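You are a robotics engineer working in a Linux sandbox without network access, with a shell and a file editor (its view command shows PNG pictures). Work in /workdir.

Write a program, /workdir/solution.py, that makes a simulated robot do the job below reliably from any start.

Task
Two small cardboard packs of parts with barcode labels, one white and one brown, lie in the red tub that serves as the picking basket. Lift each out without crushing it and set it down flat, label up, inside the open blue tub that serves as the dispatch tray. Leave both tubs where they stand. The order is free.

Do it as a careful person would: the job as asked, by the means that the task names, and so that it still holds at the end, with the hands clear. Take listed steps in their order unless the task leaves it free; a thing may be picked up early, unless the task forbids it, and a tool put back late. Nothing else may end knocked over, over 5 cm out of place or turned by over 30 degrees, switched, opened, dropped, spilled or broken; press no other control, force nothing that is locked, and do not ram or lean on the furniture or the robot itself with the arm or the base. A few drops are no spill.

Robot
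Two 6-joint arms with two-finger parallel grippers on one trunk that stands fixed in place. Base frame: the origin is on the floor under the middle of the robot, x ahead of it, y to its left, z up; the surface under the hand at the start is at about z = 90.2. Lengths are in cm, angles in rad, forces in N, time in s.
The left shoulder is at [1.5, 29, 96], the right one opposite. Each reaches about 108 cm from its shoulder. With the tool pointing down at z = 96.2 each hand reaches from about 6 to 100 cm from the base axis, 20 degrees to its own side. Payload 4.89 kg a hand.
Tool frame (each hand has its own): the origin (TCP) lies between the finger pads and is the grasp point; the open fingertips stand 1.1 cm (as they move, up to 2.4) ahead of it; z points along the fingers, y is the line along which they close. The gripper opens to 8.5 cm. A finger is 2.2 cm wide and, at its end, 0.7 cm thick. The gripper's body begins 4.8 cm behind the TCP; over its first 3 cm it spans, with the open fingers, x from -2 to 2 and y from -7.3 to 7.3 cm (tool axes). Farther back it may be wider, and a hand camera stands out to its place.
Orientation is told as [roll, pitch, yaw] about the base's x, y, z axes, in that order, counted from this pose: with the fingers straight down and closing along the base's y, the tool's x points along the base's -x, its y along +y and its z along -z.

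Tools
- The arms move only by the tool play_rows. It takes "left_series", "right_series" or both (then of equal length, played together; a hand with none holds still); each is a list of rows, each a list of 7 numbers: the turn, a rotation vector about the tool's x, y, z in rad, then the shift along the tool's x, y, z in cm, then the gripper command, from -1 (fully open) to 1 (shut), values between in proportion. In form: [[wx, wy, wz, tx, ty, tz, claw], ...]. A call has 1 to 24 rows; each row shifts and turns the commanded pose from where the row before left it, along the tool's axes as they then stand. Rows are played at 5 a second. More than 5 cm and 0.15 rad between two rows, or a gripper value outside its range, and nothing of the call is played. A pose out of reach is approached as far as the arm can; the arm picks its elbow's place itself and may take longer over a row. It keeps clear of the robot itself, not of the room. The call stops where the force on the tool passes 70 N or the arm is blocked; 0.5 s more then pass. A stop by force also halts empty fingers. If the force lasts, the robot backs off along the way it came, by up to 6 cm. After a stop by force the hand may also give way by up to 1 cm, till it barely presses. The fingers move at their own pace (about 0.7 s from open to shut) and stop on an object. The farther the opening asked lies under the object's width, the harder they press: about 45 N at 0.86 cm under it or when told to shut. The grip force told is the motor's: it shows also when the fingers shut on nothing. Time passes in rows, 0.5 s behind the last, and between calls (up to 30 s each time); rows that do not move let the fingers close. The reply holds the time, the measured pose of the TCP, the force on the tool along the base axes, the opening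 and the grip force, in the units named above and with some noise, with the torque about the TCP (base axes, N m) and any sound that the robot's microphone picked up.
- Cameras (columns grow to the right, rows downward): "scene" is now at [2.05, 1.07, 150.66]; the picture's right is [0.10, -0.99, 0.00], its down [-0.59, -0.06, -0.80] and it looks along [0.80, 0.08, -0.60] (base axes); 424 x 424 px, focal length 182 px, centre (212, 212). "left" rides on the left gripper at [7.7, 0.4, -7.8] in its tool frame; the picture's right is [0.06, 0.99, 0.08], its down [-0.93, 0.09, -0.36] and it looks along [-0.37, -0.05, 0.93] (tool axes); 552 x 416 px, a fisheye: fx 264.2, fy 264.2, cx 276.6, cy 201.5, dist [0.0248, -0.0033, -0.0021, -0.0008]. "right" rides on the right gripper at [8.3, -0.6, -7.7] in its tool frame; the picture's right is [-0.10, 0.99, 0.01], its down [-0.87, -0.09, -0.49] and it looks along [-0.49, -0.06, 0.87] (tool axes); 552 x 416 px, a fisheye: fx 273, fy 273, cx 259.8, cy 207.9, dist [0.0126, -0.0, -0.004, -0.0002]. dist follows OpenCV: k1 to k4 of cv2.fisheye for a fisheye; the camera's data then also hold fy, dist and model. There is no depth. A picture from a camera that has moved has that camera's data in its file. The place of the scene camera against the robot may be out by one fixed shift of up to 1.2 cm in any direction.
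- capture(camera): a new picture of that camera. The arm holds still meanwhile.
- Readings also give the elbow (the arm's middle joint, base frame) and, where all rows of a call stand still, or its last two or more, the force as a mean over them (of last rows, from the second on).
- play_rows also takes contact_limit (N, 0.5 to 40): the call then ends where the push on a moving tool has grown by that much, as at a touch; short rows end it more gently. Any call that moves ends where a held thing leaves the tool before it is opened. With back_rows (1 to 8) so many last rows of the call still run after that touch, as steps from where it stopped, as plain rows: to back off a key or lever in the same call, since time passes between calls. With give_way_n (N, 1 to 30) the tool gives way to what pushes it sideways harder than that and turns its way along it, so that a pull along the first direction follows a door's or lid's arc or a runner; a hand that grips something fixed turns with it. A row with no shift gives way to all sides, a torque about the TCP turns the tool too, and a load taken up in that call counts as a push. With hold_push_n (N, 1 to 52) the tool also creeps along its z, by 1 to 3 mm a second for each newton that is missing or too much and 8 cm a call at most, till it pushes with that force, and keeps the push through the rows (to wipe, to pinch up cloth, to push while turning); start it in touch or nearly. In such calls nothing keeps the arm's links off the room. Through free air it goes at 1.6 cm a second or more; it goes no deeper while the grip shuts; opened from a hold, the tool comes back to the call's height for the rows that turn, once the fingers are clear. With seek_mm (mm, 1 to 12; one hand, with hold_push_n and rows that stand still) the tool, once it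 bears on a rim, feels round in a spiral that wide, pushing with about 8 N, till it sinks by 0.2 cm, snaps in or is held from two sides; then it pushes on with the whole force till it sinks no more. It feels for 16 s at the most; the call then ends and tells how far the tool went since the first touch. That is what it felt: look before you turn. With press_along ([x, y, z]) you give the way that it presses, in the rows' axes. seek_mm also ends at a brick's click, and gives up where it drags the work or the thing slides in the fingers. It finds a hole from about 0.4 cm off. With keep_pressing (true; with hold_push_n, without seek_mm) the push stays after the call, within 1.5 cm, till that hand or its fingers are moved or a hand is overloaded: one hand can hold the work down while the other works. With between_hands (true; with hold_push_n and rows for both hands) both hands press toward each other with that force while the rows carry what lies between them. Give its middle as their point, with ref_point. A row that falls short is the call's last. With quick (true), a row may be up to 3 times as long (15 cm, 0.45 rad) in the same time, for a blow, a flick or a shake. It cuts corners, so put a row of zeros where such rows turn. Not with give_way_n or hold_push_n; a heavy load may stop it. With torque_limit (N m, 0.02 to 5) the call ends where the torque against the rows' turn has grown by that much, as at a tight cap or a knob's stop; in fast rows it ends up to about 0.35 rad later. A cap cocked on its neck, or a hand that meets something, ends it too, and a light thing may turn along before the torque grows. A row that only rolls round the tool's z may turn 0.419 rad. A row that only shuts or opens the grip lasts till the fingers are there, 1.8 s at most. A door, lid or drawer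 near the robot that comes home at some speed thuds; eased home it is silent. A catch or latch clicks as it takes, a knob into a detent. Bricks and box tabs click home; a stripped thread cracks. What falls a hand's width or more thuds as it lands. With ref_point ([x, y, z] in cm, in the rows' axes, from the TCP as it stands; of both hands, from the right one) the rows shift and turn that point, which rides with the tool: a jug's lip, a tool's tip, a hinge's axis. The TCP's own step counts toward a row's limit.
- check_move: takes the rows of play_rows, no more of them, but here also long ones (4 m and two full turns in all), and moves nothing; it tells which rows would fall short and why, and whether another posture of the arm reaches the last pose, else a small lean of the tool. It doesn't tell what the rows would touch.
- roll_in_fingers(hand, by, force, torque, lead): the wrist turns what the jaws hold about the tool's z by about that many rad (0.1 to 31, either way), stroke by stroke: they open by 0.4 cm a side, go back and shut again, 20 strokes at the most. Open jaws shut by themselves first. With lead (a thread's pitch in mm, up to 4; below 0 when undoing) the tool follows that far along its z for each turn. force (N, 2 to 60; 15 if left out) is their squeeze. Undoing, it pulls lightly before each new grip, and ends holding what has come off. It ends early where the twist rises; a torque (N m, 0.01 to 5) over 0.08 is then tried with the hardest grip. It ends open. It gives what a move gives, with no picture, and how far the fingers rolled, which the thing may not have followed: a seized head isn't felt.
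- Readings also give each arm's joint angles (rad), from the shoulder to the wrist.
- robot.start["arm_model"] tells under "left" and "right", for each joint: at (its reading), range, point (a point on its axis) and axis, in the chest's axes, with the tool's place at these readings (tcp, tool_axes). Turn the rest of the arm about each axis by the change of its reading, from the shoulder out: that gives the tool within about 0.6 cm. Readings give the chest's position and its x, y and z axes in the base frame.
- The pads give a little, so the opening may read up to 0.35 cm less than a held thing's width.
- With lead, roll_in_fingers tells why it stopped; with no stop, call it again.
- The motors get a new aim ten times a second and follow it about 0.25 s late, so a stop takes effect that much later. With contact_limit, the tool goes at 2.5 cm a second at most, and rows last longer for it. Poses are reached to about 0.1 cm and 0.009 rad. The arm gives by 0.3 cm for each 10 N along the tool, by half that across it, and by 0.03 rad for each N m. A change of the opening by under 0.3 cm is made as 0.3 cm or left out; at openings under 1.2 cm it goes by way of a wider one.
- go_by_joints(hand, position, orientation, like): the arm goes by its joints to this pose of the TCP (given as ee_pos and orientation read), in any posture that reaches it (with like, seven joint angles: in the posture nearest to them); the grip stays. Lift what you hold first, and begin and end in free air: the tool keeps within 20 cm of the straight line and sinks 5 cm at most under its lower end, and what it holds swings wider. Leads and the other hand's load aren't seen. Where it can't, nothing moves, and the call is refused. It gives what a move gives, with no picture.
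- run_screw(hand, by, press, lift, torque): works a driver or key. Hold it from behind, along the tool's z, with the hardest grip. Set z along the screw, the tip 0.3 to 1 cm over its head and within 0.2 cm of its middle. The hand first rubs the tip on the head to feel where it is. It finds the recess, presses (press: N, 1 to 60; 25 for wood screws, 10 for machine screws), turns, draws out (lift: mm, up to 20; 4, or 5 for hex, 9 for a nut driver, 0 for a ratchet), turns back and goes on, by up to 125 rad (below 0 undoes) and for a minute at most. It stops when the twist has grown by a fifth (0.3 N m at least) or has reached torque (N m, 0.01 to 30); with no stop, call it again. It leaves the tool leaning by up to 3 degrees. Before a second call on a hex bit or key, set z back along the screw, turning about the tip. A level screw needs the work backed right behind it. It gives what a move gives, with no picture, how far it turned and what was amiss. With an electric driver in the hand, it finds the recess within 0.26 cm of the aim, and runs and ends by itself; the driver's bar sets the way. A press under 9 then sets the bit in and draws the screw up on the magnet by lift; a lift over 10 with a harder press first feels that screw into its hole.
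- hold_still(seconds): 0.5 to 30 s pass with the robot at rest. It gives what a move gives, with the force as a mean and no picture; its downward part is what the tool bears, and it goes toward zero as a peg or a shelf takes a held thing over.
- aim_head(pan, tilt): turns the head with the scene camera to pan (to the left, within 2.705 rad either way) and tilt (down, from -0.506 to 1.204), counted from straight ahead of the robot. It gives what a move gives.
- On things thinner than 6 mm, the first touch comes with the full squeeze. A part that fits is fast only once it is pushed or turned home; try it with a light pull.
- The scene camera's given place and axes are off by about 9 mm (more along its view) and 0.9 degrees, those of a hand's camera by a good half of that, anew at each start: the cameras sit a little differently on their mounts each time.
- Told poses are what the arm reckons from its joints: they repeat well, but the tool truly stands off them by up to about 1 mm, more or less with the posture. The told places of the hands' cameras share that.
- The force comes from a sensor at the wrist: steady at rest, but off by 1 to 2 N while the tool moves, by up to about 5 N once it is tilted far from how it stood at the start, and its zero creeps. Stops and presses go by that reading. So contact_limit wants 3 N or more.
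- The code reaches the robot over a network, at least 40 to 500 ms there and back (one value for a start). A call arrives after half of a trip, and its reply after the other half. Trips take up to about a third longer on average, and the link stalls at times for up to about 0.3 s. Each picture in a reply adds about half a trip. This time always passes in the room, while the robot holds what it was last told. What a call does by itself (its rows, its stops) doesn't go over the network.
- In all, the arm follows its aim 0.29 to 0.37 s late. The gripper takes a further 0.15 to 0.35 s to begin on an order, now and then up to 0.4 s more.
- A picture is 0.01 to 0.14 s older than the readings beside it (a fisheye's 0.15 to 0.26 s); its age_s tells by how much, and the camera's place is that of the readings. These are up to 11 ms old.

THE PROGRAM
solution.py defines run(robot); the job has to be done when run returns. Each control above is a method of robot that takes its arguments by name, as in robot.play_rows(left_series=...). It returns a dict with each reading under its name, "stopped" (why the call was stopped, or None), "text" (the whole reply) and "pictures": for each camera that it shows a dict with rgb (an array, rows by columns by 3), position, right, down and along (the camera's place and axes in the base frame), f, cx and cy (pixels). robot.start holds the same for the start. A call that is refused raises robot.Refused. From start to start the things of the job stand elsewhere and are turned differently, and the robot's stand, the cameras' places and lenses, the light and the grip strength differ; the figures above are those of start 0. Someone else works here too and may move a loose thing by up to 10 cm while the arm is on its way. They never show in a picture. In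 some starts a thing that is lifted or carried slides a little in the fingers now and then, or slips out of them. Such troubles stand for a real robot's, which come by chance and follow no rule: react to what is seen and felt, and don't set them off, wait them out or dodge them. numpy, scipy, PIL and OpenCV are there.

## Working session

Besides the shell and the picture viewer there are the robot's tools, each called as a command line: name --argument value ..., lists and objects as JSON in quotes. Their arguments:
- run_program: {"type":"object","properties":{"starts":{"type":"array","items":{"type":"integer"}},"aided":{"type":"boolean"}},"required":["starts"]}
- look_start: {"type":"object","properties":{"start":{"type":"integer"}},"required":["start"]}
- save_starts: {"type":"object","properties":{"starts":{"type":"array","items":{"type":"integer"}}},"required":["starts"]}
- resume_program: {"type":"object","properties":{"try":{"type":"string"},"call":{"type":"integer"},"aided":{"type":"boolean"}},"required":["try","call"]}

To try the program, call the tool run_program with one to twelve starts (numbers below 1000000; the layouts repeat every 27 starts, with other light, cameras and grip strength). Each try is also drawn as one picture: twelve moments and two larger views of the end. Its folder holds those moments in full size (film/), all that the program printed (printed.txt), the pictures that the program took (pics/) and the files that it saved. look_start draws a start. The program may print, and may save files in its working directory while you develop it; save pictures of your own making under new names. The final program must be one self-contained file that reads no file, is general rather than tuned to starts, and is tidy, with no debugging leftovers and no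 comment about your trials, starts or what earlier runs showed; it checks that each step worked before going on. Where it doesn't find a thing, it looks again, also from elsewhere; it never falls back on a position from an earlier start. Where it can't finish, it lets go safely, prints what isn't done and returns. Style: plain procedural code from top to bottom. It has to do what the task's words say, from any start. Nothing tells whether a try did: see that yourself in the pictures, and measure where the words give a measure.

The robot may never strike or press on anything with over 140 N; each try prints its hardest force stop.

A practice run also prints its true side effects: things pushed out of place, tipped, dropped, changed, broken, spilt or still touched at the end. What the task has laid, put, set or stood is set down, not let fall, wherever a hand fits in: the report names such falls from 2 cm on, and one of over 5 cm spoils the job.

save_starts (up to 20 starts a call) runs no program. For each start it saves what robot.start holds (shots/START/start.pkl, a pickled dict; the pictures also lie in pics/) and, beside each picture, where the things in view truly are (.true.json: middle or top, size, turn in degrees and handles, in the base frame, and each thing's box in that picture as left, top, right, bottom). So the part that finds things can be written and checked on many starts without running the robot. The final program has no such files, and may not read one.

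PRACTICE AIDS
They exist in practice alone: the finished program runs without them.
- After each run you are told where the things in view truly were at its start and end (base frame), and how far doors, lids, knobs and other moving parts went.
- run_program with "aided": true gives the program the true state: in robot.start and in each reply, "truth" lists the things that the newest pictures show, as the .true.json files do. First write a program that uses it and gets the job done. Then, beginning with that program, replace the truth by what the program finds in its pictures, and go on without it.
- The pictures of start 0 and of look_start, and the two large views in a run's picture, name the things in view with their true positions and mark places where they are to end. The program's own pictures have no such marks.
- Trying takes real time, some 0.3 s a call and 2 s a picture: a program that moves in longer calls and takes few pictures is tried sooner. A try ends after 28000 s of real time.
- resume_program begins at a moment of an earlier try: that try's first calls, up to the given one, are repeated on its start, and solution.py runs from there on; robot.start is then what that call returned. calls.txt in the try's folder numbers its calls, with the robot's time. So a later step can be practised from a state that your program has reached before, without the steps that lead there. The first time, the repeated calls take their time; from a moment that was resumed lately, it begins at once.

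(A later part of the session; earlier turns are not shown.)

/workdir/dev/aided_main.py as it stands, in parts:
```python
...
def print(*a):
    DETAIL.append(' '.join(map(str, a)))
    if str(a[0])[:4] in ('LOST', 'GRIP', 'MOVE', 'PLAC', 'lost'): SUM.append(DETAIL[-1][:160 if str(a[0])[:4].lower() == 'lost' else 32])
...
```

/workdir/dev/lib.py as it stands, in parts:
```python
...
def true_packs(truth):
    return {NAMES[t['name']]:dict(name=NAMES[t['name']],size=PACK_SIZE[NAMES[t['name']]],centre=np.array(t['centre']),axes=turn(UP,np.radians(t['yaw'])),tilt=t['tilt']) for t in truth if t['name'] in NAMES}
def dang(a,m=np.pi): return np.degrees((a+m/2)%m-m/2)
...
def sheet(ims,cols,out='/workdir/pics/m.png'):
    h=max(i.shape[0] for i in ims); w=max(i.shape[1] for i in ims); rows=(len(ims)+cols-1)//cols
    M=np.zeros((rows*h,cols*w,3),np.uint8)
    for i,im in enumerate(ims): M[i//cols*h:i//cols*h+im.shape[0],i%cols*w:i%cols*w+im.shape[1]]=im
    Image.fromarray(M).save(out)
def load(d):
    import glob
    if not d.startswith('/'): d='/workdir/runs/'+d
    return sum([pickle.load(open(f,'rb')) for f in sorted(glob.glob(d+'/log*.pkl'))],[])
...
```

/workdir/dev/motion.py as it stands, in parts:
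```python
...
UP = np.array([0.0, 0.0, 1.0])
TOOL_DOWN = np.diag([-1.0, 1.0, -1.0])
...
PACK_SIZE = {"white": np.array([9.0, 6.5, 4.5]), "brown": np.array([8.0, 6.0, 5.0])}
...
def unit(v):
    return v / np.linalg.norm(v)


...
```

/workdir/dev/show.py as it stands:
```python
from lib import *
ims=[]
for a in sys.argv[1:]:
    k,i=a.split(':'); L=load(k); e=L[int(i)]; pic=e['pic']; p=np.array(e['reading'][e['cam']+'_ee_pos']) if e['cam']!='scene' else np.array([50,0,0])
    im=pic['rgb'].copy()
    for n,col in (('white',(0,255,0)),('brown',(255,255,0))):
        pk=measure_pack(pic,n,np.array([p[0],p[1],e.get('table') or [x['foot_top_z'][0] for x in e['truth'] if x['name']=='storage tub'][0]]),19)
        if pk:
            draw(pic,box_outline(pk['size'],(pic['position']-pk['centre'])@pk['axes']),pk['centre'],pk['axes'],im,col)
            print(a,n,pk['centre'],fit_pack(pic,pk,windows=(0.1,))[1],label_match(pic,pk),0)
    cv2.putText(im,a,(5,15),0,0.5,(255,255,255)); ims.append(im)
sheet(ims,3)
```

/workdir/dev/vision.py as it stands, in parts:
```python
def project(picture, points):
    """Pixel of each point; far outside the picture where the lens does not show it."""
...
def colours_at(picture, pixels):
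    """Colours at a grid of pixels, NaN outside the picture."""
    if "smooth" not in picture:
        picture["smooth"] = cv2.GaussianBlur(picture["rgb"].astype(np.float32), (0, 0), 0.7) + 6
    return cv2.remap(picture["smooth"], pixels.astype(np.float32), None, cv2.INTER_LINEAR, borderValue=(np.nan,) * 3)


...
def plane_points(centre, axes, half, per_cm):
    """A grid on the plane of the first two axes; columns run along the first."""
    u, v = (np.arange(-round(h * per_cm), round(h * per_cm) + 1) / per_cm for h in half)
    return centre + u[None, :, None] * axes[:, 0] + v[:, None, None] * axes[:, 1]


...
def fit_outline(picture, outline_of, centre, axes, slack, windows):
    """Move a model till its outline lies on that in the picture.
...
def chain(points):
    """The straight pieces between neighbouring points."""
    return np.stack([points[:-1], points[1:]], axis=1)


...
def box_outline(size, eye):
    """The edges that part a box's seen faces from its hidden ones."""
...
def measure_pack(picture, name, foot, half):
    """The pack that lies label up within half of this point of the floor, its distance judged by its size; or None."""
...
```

View /workdir/pics/m.png

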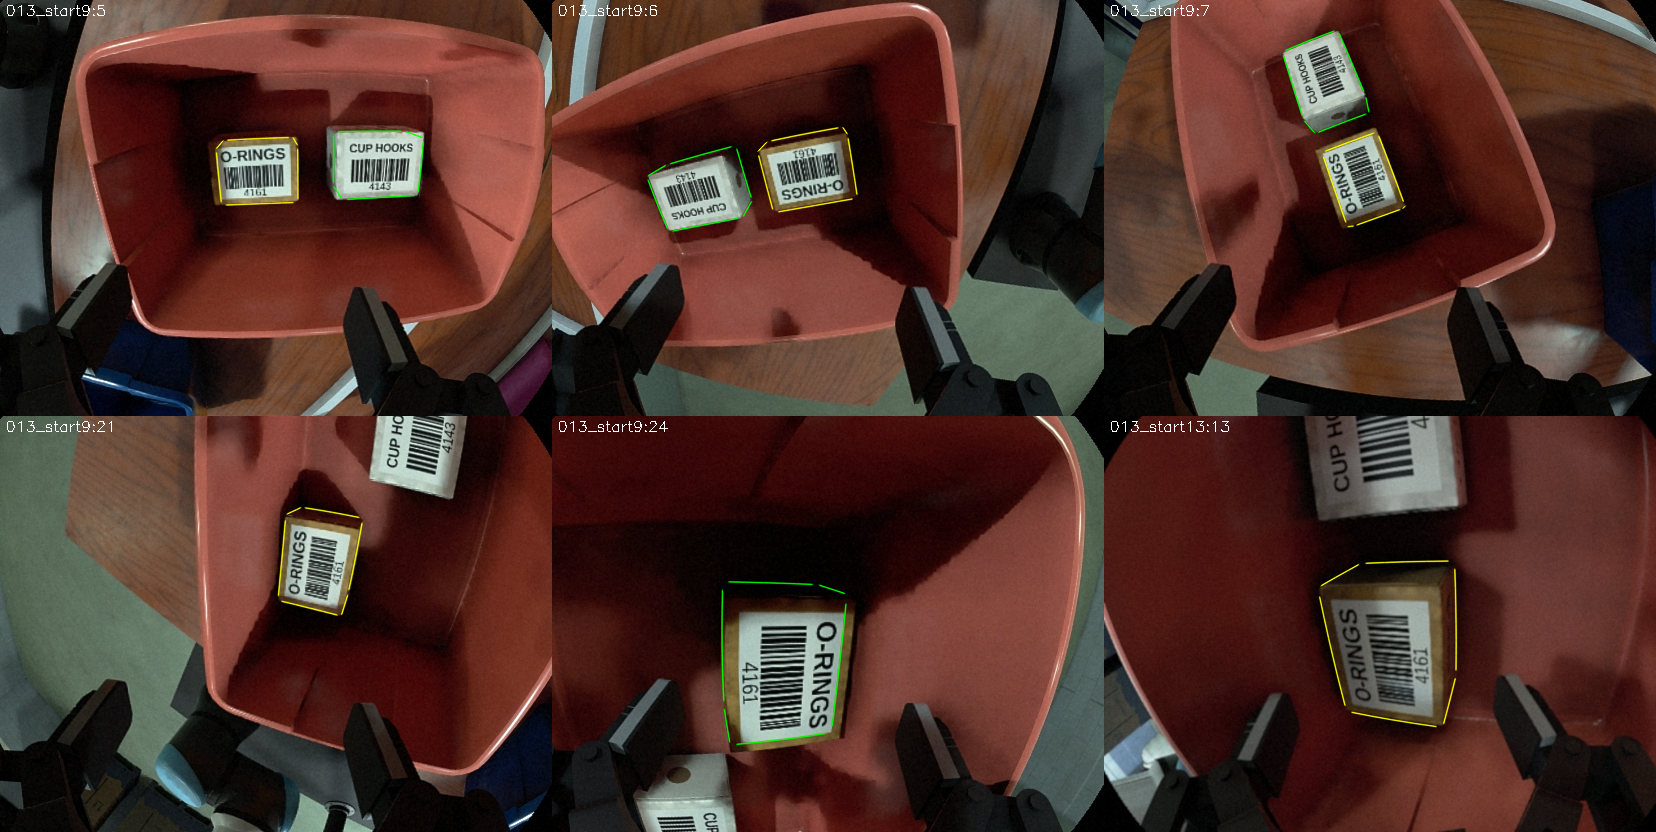

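```bash
cd /workdir/dev && cat > t10.py <<'EOF'
from lib import *
import glob,os
out={'white':[],'brown':[]}
for f in sorted(glob.glob('/workdir/runs/01[0-3]*/log.pkl')):
    d=os.path.dirname(f); L=load(d); got=set()
    z=[x['foot_top_z'][0] for e2 in L for x in e2['truth'] if x['name']=='storage tub'][0]
    for i,e in enumerate(L):
        if e['tag']!='still_there': continue
        p=np.array(e['reading'][e['cam']+'_ee_pos']); pic=e['pic']
        if not 6<p[2]-z<12: continue
        for n,t in true_packs(e['truth']).items():
            if np.linalg.norm(t['centre'][:2]-p[:2])<1 and n not in got:
                pk=measure_pack(pic,n,np.array([p[0],p[1],z]),10)
                if not pk: continue
                got.add(n)
                top=pk['centre']+UP*pk['size'][2]/2
                out[n].append(np.nan_to_num(colours_at(pic,project(pic,plane_points(top,pk['axes'],(5.5,4.2),40)))))
pickle.dump(out,open('/tmp/tops.pkl','wb'))
ims=[]
for n in out:
    print(n,len(out[n]))
    ims+=[cv2.resize(x[::-1].clip(0,255).astype(np.uint8),None,fx=.6,fy=.6,interpolation=cv2.INTER_AREA) for x in out[n][:11]+[np.mean(out[n],0)]]
sheet(ims,6)
EOF
python3 t10.py
```

```text
white 13
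brown 14
```

View /workdir/pics/m.png

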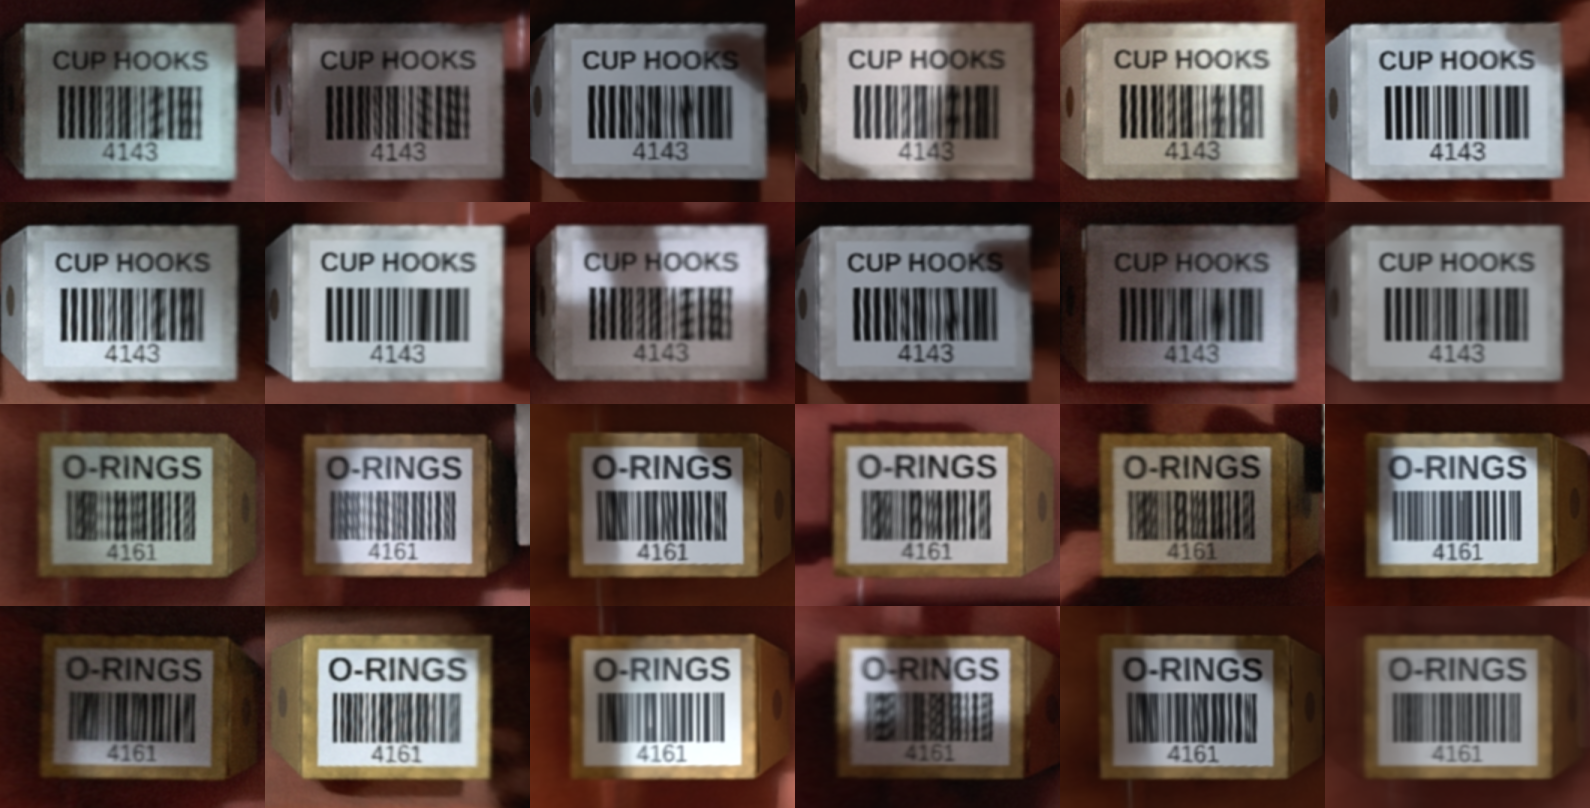

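```bash
cd /workdir/dev && python3 - <<'EOF'
from lib import *
from scipy.signal import find_peaks
out=pickle.load(open('/tmp/tops.pkl','rb'))
for n in out:
    size=PACK_SIZE[n]; M=np.mean(out[n],0); H,W=M.shape[:2]; cy,cx=H//2,W//2
    for nm,prof,c,s in (('across',M[:,cx-90:cx+90,1].mean(1),cy,size[1]),('along gap',M[cy+int(.13*size[1]*40):cy+int(.16*size[1]*40),:,1].mean(0),cx,size[0]),('along num',M[cy-int(.38*size[1]*40):cy-int(.28*size[1]*40),:,1].mean(0),cx,size[0]),('along bar',M[cy-int(.2*size[1]*40):cy+int(.06*size[1]*40),:,1].mean(0),cx,size[0])):
        g=np.gradient(cv2.GaussianBlur(prof[None],(0,0),1.5)[0]); r=[]
        for k in find_peaks(np.abs(g),height=0.7)[0]:
            a,b,d=np.abs(g[k-1:k+2]); r.append((round((k+0.5*(a-d)/(a-2*b+d)-c)/40/s,3).item(),round(float(g[k]),1)))
        print(n,nm,r if nm!='along bar' else r[:4]+r[-4:])
EOF
```

```text
white across [(-0.604, -0.8), (-0.499, 14.8), (-0.408, 3.3), (-0.379, -3.0), (-0.338, 1.6), (-0.293, -0.8), (-0.27, 2.3), (-0.243, -11.0), (0.098, 10.8), (0.204, -7.3), (0.248, -2.7), (0.273, 2.0), (0.294, -0.8), (0.32, 7.9), (0.4, -2.4), (0.497, -16.1)]
white along gap [(-0.595, 2.7), (-0.55, 1.7), (-0.514, 3.3), (-0.49, 7.0), (-0.415, 0.9), (0.412, -1.2), (0.486, -10.7)]
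white along num [(-0.595, 2.7), (-0.542, 0.9), (-0.516, 1.7), (-0.491, 5.6), (-0.415, 2.1), (-0.125, -4.5), (-0.097, -4.6), (-0.077, 9.2), (-0.043, -7.3), (-0.021, 8.2), (0.005, -3.8), (0.033, -4.7), (0.052, 8.0), (0.074, -2.2), (0.101, -3.8), (0.124, 7.6), (0.413, -2.0), (0.484, -8.9)]
white along bar [(-0.603, 2.1), (-0.55, 3.1), (-0.512, 2.4), (-0.491, 7.4), (0.305, -7.3), (0.328, 11.6), (0.413, -2.1), (0.485, -10.3)]
brown across [(-0.497, 10.8), (-0.408, 10.0), (-0.378, -2.5), (-0.271, 1.7), (-0.243, -11.7), (0.099, 12.2), (0.185, -8.1), (0.238, -1.8), (0.268, 2.7), (0.307, -2.5), (0.341, 8.2), (0.401, -10.1), (0.497, -9.1)]
brown along gap [(-0.481, 3.0), (-0.412, 5.9), (-0.324, 0.7), (-0.245, 0.9), (0.366, -0.8), (0.417, -8.1), (0.493, -5.3), (0.527, -0.9), (0.624, 1.0)]
brown along num [(-0.518, 0.8), (-0.483, 3.1), (-0.412, 5.6), (-0.295, 0.8), (-0.21, 1.4), (-0.127, -3.9), (-0.097, -2.7), (-0.074, 6.9), (-0.039, -6.3), (-0.017, 6.5), (0.008, -6.5), (0.029, 4.2), (0.048, -2.0), (0.066, 4.4), (0.095, -6.1), (0.116, 7.9), (0.418, -7.2), (0.493, -6.3)]
brown along bar [(-0.521, 0.7), (-0.483, 3.5), (-0.412, 5.8), (-0.373, -0.9), (0.492, -5.7), (0.521, -0.8), (0.574, -0.8), (0.622, 1.2)]
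```

```bash
cd /workdir/dev && cat > ev.py <<'EOF'
from lib import *
import glob,os,lib
from multiprocessing import Pool
from scipy.optimize import least_squares
def tp(e):
    r=e['reading']; h=e['cam']
    return np.array(r[h+'_ee_pos']),Rotation.from_euler('xyz',r[h+'_orientation']).as_matrix()@TOOL_DOWN
def one(f):
    L=load(f); k=f.split('/')[-1]; rows=[]; off={}
    if k=='013_start11': L=L[:10]
    z=[x['foot_top_z'][0] for e2 in L for x in e2['truth'] if x['name']=='storage tub'][0]
    rng=np.random.default_rng(1)
    for i,e in enumerate(L[:34]):
        if e['cam']=='scene': continue
        p,R=tp(e); pic=e['pic']; off.setdefault(e['cam'],R.T@(pic['position']-p)); pic['position']=p+R@off[e['cam']]
        if e['tag'] in ('held_pack','sag','lift','over','find_tubs','<listcomp>','up'): continue
        P=true_packs(e['truth']); Pb=true_packs(L[i-1]['truth'])
        if p[2]-z>38 or e['reading'][e['cam']+'_gripper_width']<7: continue
        for n in ('white','brown'):
            t=P.get(n)
            if t and n in Pb and e['tag'] in('pre','still_there') and np.linalg.norm(t['centre']-Pb[n]['centre'])>0.5: continue
            near=t is not None and t['tilt']<3 and np.linalg.norm(t['centre'][:2]-(p+R[:,2]*(p[2]-z-3))[:2])<(5 if p[2]-z<22.5 else 13) or t is not None and np.linalg.norm(t['centre'][:2]-p[:2])<4
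            t0=time.time(); pk=lib.measure_pack(pic,n,np.array([p[0],p[1],z+0.3+rng.uniform(-.7,.7)]),21); dt=time.time()-t0
            if pk is None:
                if near: print('MISS',k,i,e['tag'],n,round(p[2]-z),flush=True)
                continue
            d=pk['centre']-t['centre'] if t else np.ones(3)*99
            if np.linalg.norm(d[:2])>2.2: print('FALSE',k,i,e['tag'],n,d,'near' if near else '',flush=True)
            elif near: rows.append(dict(k=k,i=i,n=n,h=p[2]-z,d=d,R=R,cam=e['cam'],s=t['centre']-pic['position'],ax=t['axes'],ang=dang(np.arctan2(pk['axes'][1,0],pk['axes'][0,0])-np.arctan2(t['axes'][1,0],t['axes'][0,0])),dt=dt,info=pk.get('info')))
    for cam in off:
        r=[x for x in rows if x['cam']==cam]
        if not r: continue
        def res(v,x): return x['d']+x['R']@v[:3]+np.cross(x['R']@v[3:],x['s'])
        def F(v): return np.concatenate([(np.eye(3)-0.7*np.outer(unit(x['s']),unit(x['s'])))@res(v,x)/0.08 for x in r]+[v[:3]/0.4,v[3:]/0.007])
        v=least_squares(F,np.zeros(6),loss='soft_l1',x_scale=[1,1,1,.02,.02,.02]).x
        for x in r:
            e=res(v,x); u=unit(x['s']); x['depth']=e@u; x['lat']=np.linalg.norm(e-u*(e@u)); x['v']=v; x['raw']=x['d']@u/np.linalg.norm(x['s'])
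    return rows
if __name__=='__main__':
    if sys.argv[1].endswith('.py'): exec(open(sys.argv.pop(1)).read(),lib.__dict__)
    fs=[os.path.dirname(f) for a in sys.argv[1:] for f in sorted(glob.glob(f'/workdir/runs/{a}*/log.pkl'))]
    with Pool(2) as P: rows=sum(P.map(one,fs,1),[])
    pickle.dump(rows,open('/tmp/rows.pkl','wb'))
    for n in ('white','brown'):
        for lo,hi in ((0,6),(6,15),(15,25),(25,40)):
            r=[x for x in rows if x['n']==n and lo<x['h']<=hi]
            if r: print(n,lo,hi,len(r),'depth',np.percentile([x['depth'] for x in r],[0,5,50,95,100]),'lat',np.percentile([x['lat'] for x in r],[50,95,100]),'ang',np.percentile([abs(x['ang']) for x in r],[50,95,100]),'raw%',round(100*np.mean([x['raw'] for x in r]),2),'t',np.mean([x['dt'] for x in r]).round(2), *([np.percentile([x['info'] for x in r],[0,5,50],axis=0).T.ravel()] if r[0]['info'] else []))
    print(' '.join(f"{x['k']}:{x['i']}({x['n'][0]},{x['depth']:.1f},{x['lat']:.2f})" for x in sorted(rows,key=lambda x:-abs(x['depth'])-3*x['lat'])[:12]))
EOF
OMP_NUM_THREADS=1 timeout 570 python3 ev.py 007 01
```

```text
FALSE 007_start29 5 hover white [ 0.2  -2.28 -0.09] 
FALSE 007_start32 5 hover white [-0.27 -2.94 -0.12] 
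MISS 011_start1 5 calibrate white 23
MISS 011_start11 20 still_there brown 3
MISS 011_start11 26 still_there brown 3
MISS 011_start11 31 still_there brown 3
MISS 011_start11 32 still_there brown 3
FALSE 011_start29 10 still_there brown [-0.28  2.43 -0.31] 
MISS 011_start3 15 still_there brown 3
MISS 012_start1 5 calibrate white 23
FALSE 012_start1 11 still_there brown [-1.45  3.64 -0.84] 
MISS 012_start3 25 still_there brown 3
FALSE 012_start32 21 transfer white [-3.52  1.07 -0.03] 
MISS 013_start4 11 look_down brown 31
MISS 013_start4 14 look_down brown 31
MISS 013_start4 15 look_down brown 27
MISS 013_start4 17 look_down brown 31
MISS 013_start4 24 look_down brown 31
MISS 013_start4 27 look_down brown 31
MISS 013_start4 28 look_down brown 27
MISS 013_start4 30 look_down brown 31
MISS 013_start4 31 look_down brown 27
MISS 013_start9 30 still_there brown 9
white 0 6 25 depth [-0.13  0.03  0.16  0.27  0.35] lat [0.04 0.15 0.27] ang [0.38 1.21 1.31] raw% 3.65 t 0.54
white 6 15 30 depth [-0.22 -0.12  0.11  0.32  0.41] lat [0.05 0.13 0.19] ang [0.45 1.13 1.56] raw% 1.92 t 0.54
white 15 25 77 depth [-0.67 -0.42 -0.    0.32  2.81] lat [0.08 0.23 0.62] ang [0.43 1.56 2.04] raw% 0.54 t 0.55
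white 25 40 101 depth [-0.89 -0.86 -0.41  0.01  0.35] lat [0.06 0.12 0.2 ] ang [0.47 1.28 2.03] raw% -0.83 t 0.55
brown 0 6 20 depth [0.05 0.06 0.16 0.27 0.37] lat [0.05 0.08 0.1 ] ang [0.28 0.98 0.99] raw% 4.32 t 0.53
brown 6 15 31 depth [-0.16 -0.03  0.15  1.09  1.27] lat [0.06 0.34 0.39] ang [0.36 1.   1.06] raw% 2.76 t 0.54
brown 15 25 132 depth [-0.91 -0.47  0.06  1.27  3.03] lat [0.08 0.43 0.62] ang [0.45 1.32 2.85] raw% 0.95 t 0.53
brown 25 40 90 depth [-1.24 -0.63  0.01  0.76  1.51] lat [0.05 0.15 0.26] ang [0.5  1.45 2.11] raw% 0.46 t 0.54
013_start9:5(w,2.8,0.62) 013_start9:5(b,3.0,0.56) 013_start9:6(b,3.0,0.45) 013_start9:11(b,3.0,0.42) 013_start9:7(b,2.5,0.36) 013_start13:16(b,1.6,0.35) 013_start13:28(b,1.6,0.34) 013_start13:33(b,1.3,0.39) 013_start13:24(b,1.5,0.27) 013_start9:4(b,1.5,0.26) 013_start13:25(b,1.1,0.35) 010_start13:23(b,-0.8,0.44)
```

```bash
cd /workdir/dev && cat > var1.py <<'EOF'
def label_outline(size):
    s = np.linspace(-0.37, 0.37, 6)
    lines = [(s, 0.41), (s, -0.41), (0.41, s), (-0.41, s)]
    return np.vstack([chain(np.column_stack(np.broadcast_arrays(u, v, 0.5)) * size) for u, v in lines])
def fit_pack(picture, pack, tilt_slack=0.003, windows=(0.6, 0.4, 0.2, 0.1)):
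    f = (lambda eye: label_outline(pack["size"])) if pack["name"] == "brown" else (lambda eye: box_outline(pack["size"], eye))
    centre, axes, support = fit_outline(picture, f, pack["centre"], pack["axes"], [1, 1, 1, tilt_slack, tilt_slack, 0.1], windows)
    return dict(pack, centre=centre, axes=axes, info=(support,)), support
EOF
OMP_NUM_THREADS=1 timeout 570 python3 ev.py var1.py 007 01
```

```text
FALSE 007_start29 5 hover white [ 0.2  -2.28 -0.09] 
FALSE 007_start32 5 hover white [-0.27 -2.94 -0.12] 
MISS 011_start1 5 calibrate white 23
MISS 011_start11 20 still_there brown 3
MISS 011_start11 26 still_there brown 3
MISS 011_start11 31 still_there brown 3
MISS 011_start11 32 still_there brown 3
MISS 011_start3 15 still_there brown 3
MISS 012_start1 5 calibrate white 23
MISS 012_start3 25 still_there brown 3
FALSE 012_start32 21 transfer white [-3.52  1.07 -0.03] 
MISS 013_start4 11 look_down brown 31
MISS 013_start4 14 look_down brown 31
MISS 013_start4 15 look_down brown 27
MISS 013_start4 17 look_down brown 31
MISS 013_start4 24 look_down brown 31
MISS 013_start4 27 look_down brown 31
MISS 013_start4 28 look_down brown 27
MISS 013_start4 30 look_down brown 31
MISS 013_start4 31 look_down brown 27
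white 0 6 25 depth [-0.06  0.13  0.27  0.51  0.61] lat [0.05 0.15 0.3 ] ang [0.38 1.21 1.31] raw% 3.65 t 0.56 [0.72 0.78 0.92]
white 6 15 30 depth [0.02 0.09 0.22 0.54 0.56] lat [0.05 0.11 0.23] ang [0.45 1.13 1.56] raw% 1.92 t 0.56 [0.75 0.81 0.88]
white 15 25 77 depth [-0.44 -0.29  0.08  0.54  3.09] lat [0.09 0.2  0.48] ang [0.43 1.56 2.04] raw% 0.54 t 0.56 [0.64 0.75 0.89]
white 25 40 101 depth [-0.87 -0.57 -0.26  0.12  0.48] lat [0.07 0.16 0.25] ang [0.47 1.28 2.03] raw% -0.83 t 0.55 [0.78 0.82 0.97]
brown 0 6 20 depth [0.15 0.16 0.25 0.33 0.45] lat [0.07 0.12 0.13] ang [0.27 0.89 0.99] raw% 3.85 t 0.52 [0.92 0.93 0.95]
brown 6 15 32 depth [0.06 0.12 0.22 0.39 0.43] lat [0.05 0.11 0.15] ang [0.4  0.86 1.01] raw% 1.18 t 0.51 [0.9  0.93 0.96]
brown 15 25 132 depth [-0.26 -0.21 -0.09  0.04  0.12] lat [0.06 0.14 0.21] ang [0.3  0.98 1.17] raw% -0.58 t 0.51 [0.96 0.97 0.99]
brown 25 40 90 depth [-0.98 -0.82 -0.5  -0.13 -0.03] lat [0.07 0.13 0.21] ang [0.34 0.99 1.06] raw% -1.38 t 0.5 [0.98 0.98 0.99]
013_start9:5(w,3.1,0.48) 007_start28:9(w,0.5,0.30) 012_start3:15(w,-0.0,0.46) 012_start3:4(b,-0.9,0.13) 011_start8:4(b,-1.0,0.10) 011_start3:9(b,-0.8,0.14) 007_start7:21(w,-0.9,0.11) 011_start0:26(w,-0.3,0.29) 011_start3:4(b,-0.8,0.13) 011_start8:9(b,-0.9,0.10) 007_start13:4(b,-0.7,0.14) 007_start29:4(b,-0.5,0.21)
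```

```bash
cd /workdir/dev && python3 show.py 011_start1:5 011_start11:20 012_start3:25 013_start4:11 013_start4:15 012_start3:15
```

```text
011_start1:5 brown [64.62 41.3  92.11] 0.9115898835850267 0.8020180859773129 0
011_start11:20 brown [50.78 48.62 92.43] 0.9421972134679817 0.33932695171920824 0
012_start3:25 brown [49.39  0.84 92.  ] 0.8984703343472172 0.688145682698482 0
013_start4:11 white [63.47 -9.98 93.06] 0.978781626190313 0.7360808413758214 0
013_start4:15 white [63.55 -9.91 93.01] 0.9795439896432577 0.8062011862701582 0
013_start4:15 brown [ 56.09 -24.17  93.23] 0.9530765590136026 0.32734747456040464 0
012_start3:15 white [36.96 67.96 92.12] 0.7381633973621075 0.6163065568881932 0
```

View /workdir/pics/m.png

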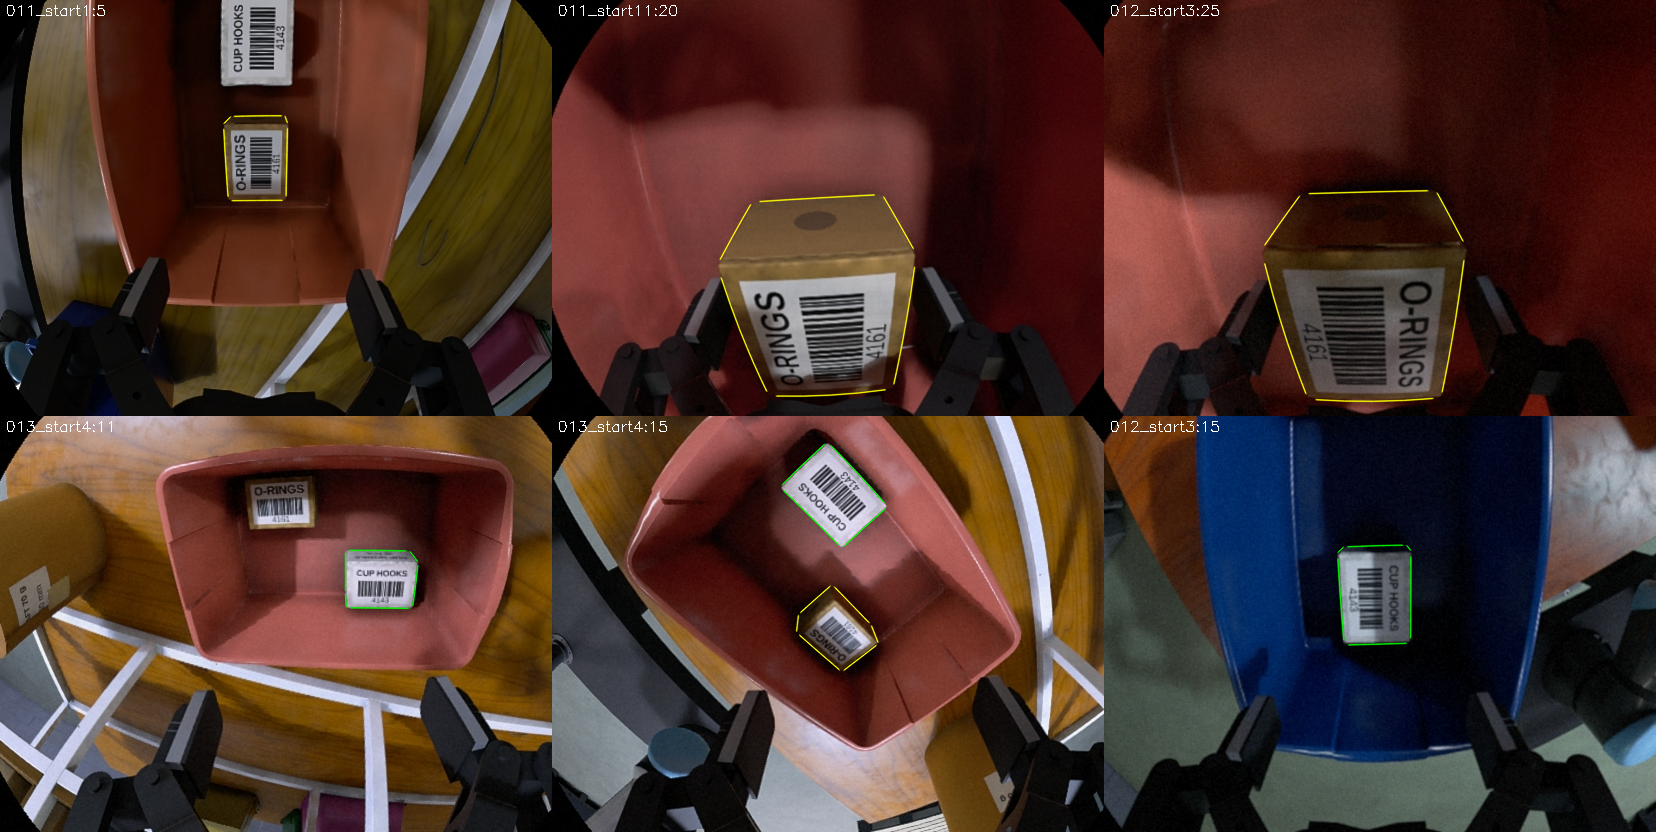

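```bash
cd /workdir/dev && python3 - <<'EOF'
import pickle,numpy as np
rows=pickle.load(open('/tmp/rows.pkl','rb'))
ks=sorted({(x['k'],x['cam']) for x in rows}); A=[];b=[]
for x in rows:
    if abs(x['depth'])>1.5: continue
    d=np.linalg.norm(x['s']); u=x['s']/d; W=(np.eye(3)-0.6*np.outer(u,u))/0.08
    M=np.zeros((3,6*len(ks)+4)); j=6*ks.index((x['k'],x['cam']))
    M[:,j:j+3]=-x['R']; M[:,j+3:j+6]=-np.cross(x['R'].T,x['s']).T
    o=-4 if x['n']=='white' else -2
    M[:,o]=u*d; M[:,o+1]=u*d*d/268/(3.8 if x['n']=='white' else 2.85)
    A.append(W@M); b.append(W@x['d'])
A.append(np.diag([1/0.5]*3*0+sum([[2,2,2,140,140,140] for k in ks],[])+[0]*4)); b.append(np.zeros(6*len(ks)+4))
v=np.linalg.lstsq(np.vstack(A),np.concatenate(b),rcond=None)[0]
print('white scale, px; brown scale, px',v[-4:].round(3))
for i,k in enumerate(ks): print(k,v[6*i:6*i+3].round(2),np.degrees(v[6*i+3:6*i+6]).round(2))
EOF
```

```text
white scale, px; brown scale, px [ 0.024 -0.933  0.021 -0.792]
('007_start10', 'left') [0.22 0.68 0.33] [-0.03 -0.05  0.03]
('007_start10', 'right') [-0.18 -0.36 -0.64] [ 0.04 -0.14  0.35]
('007_start11', 'left') [ 0.26  0.23 -0.31] [ 0.17  0.17 -0.13]
('007_start13', 'left') [-0.23  0.42  0.4 ] [-0.33  0.36  0.09]
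('007_start27', 'left') [ 0.45  0.44 -0.51] [-0.29  0.07  0.42]
('007_start27', 'right') [ 0.03  0.07 -0.24] [-0.01 -0.01 -0.22]
('007_start28', 'left') [ 0.11 -0.12  0.04] [-0.37  0.28 -0.08]
('007_start28', 'right') [0.11 0.25 0.32] [0.08 0.08 0.04]
('007_start29', 'left') [ 0.81  0.35 -0.6 ] [-0.24  0.32  0.1 ]
('007_start29', 'right') [-0.17 -0.   -0.18] [ 0.01 -0.09 -0.19]
('007_start30', 'left') [0.38 0.38 0.24] [-0.51 -0.28  0.  ]
('007_start32', 'left') [-0.01 -0.17 -0.59] [-0.25  0.23 -0.27]
('007_start5', 'left') [ 0.52  0.16 -0.33] [ 0.08 -0.57  0.  ]
('007_start7', 'left') [ 0.12 -0.37 -0.46] [0.01 0.09 0.34]
('007_start7', 'right') [ 0.04  0.1  -0.5 ] [-0.06 -0.03 -0.34]
('010_start13', 'left') [-0.22  0.4   0.3 ] [-0.3   0.33  0.02]
('011_start0', 'left') [-0.35  0.49  0.45] [ 0.1  -0.36 -0.56]
('011_start1', 'left') [ 0.38 -0.14 -0.67] [-0.81  0.41 -0.38]
('011_start11', 'left') [ 0.28  0.13 -0.32] [ 0.04  0.22 -0.31]
('011_start12', 'right') [0.29 0.13 0.31] [-0.41 -0.44 -0.54]
('011_start29', 'left') [ 0.87  0.32 -0.63] [-0.13  0.09 -0.14]
('011_start3', 'left') [-0.3   0.12 -0.88] [ 0.26 -0.02 -0.56]
('011_start31', 'left') [0.37 0.35 0.66] [-0.03 -0.31  0.02]
('011_start5', 'left') [ 0.53  0.31 -0.33] [ 0.28 -0.69  0.4 ]
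('011_start8', 'left') [-0.33 -0.16 -0.42] [-0.1   0.31 -0.11]
('012_start1', 'left') [ 0.36 -0.09 -0.7 ] [-0.71  0.46 -0.38]
('012_start3', 'left') [-0.2   0.12 -0.72] [ 0.17 -0.26 -0.29]
('012_start32', 'left') [-0.04 -0.13 -0.54] [-0.34  0.27  0.06]
('013_start11', 'left') [ 0.46  0.23 -0.3 ] [ 0.15 -0.06 -0.3 ]
('013_start13', 'left') [-0.24  0.33  0.38] [-0.39  0.43 -0.26]
('013_start4', 'left') [ 0.1  -0.43  0.19] [-0.15 -0.28  0.45]
('013_start9', 'left') [-0.5   0.22  0.58] [ 0.63  0.33 -0.45]
```

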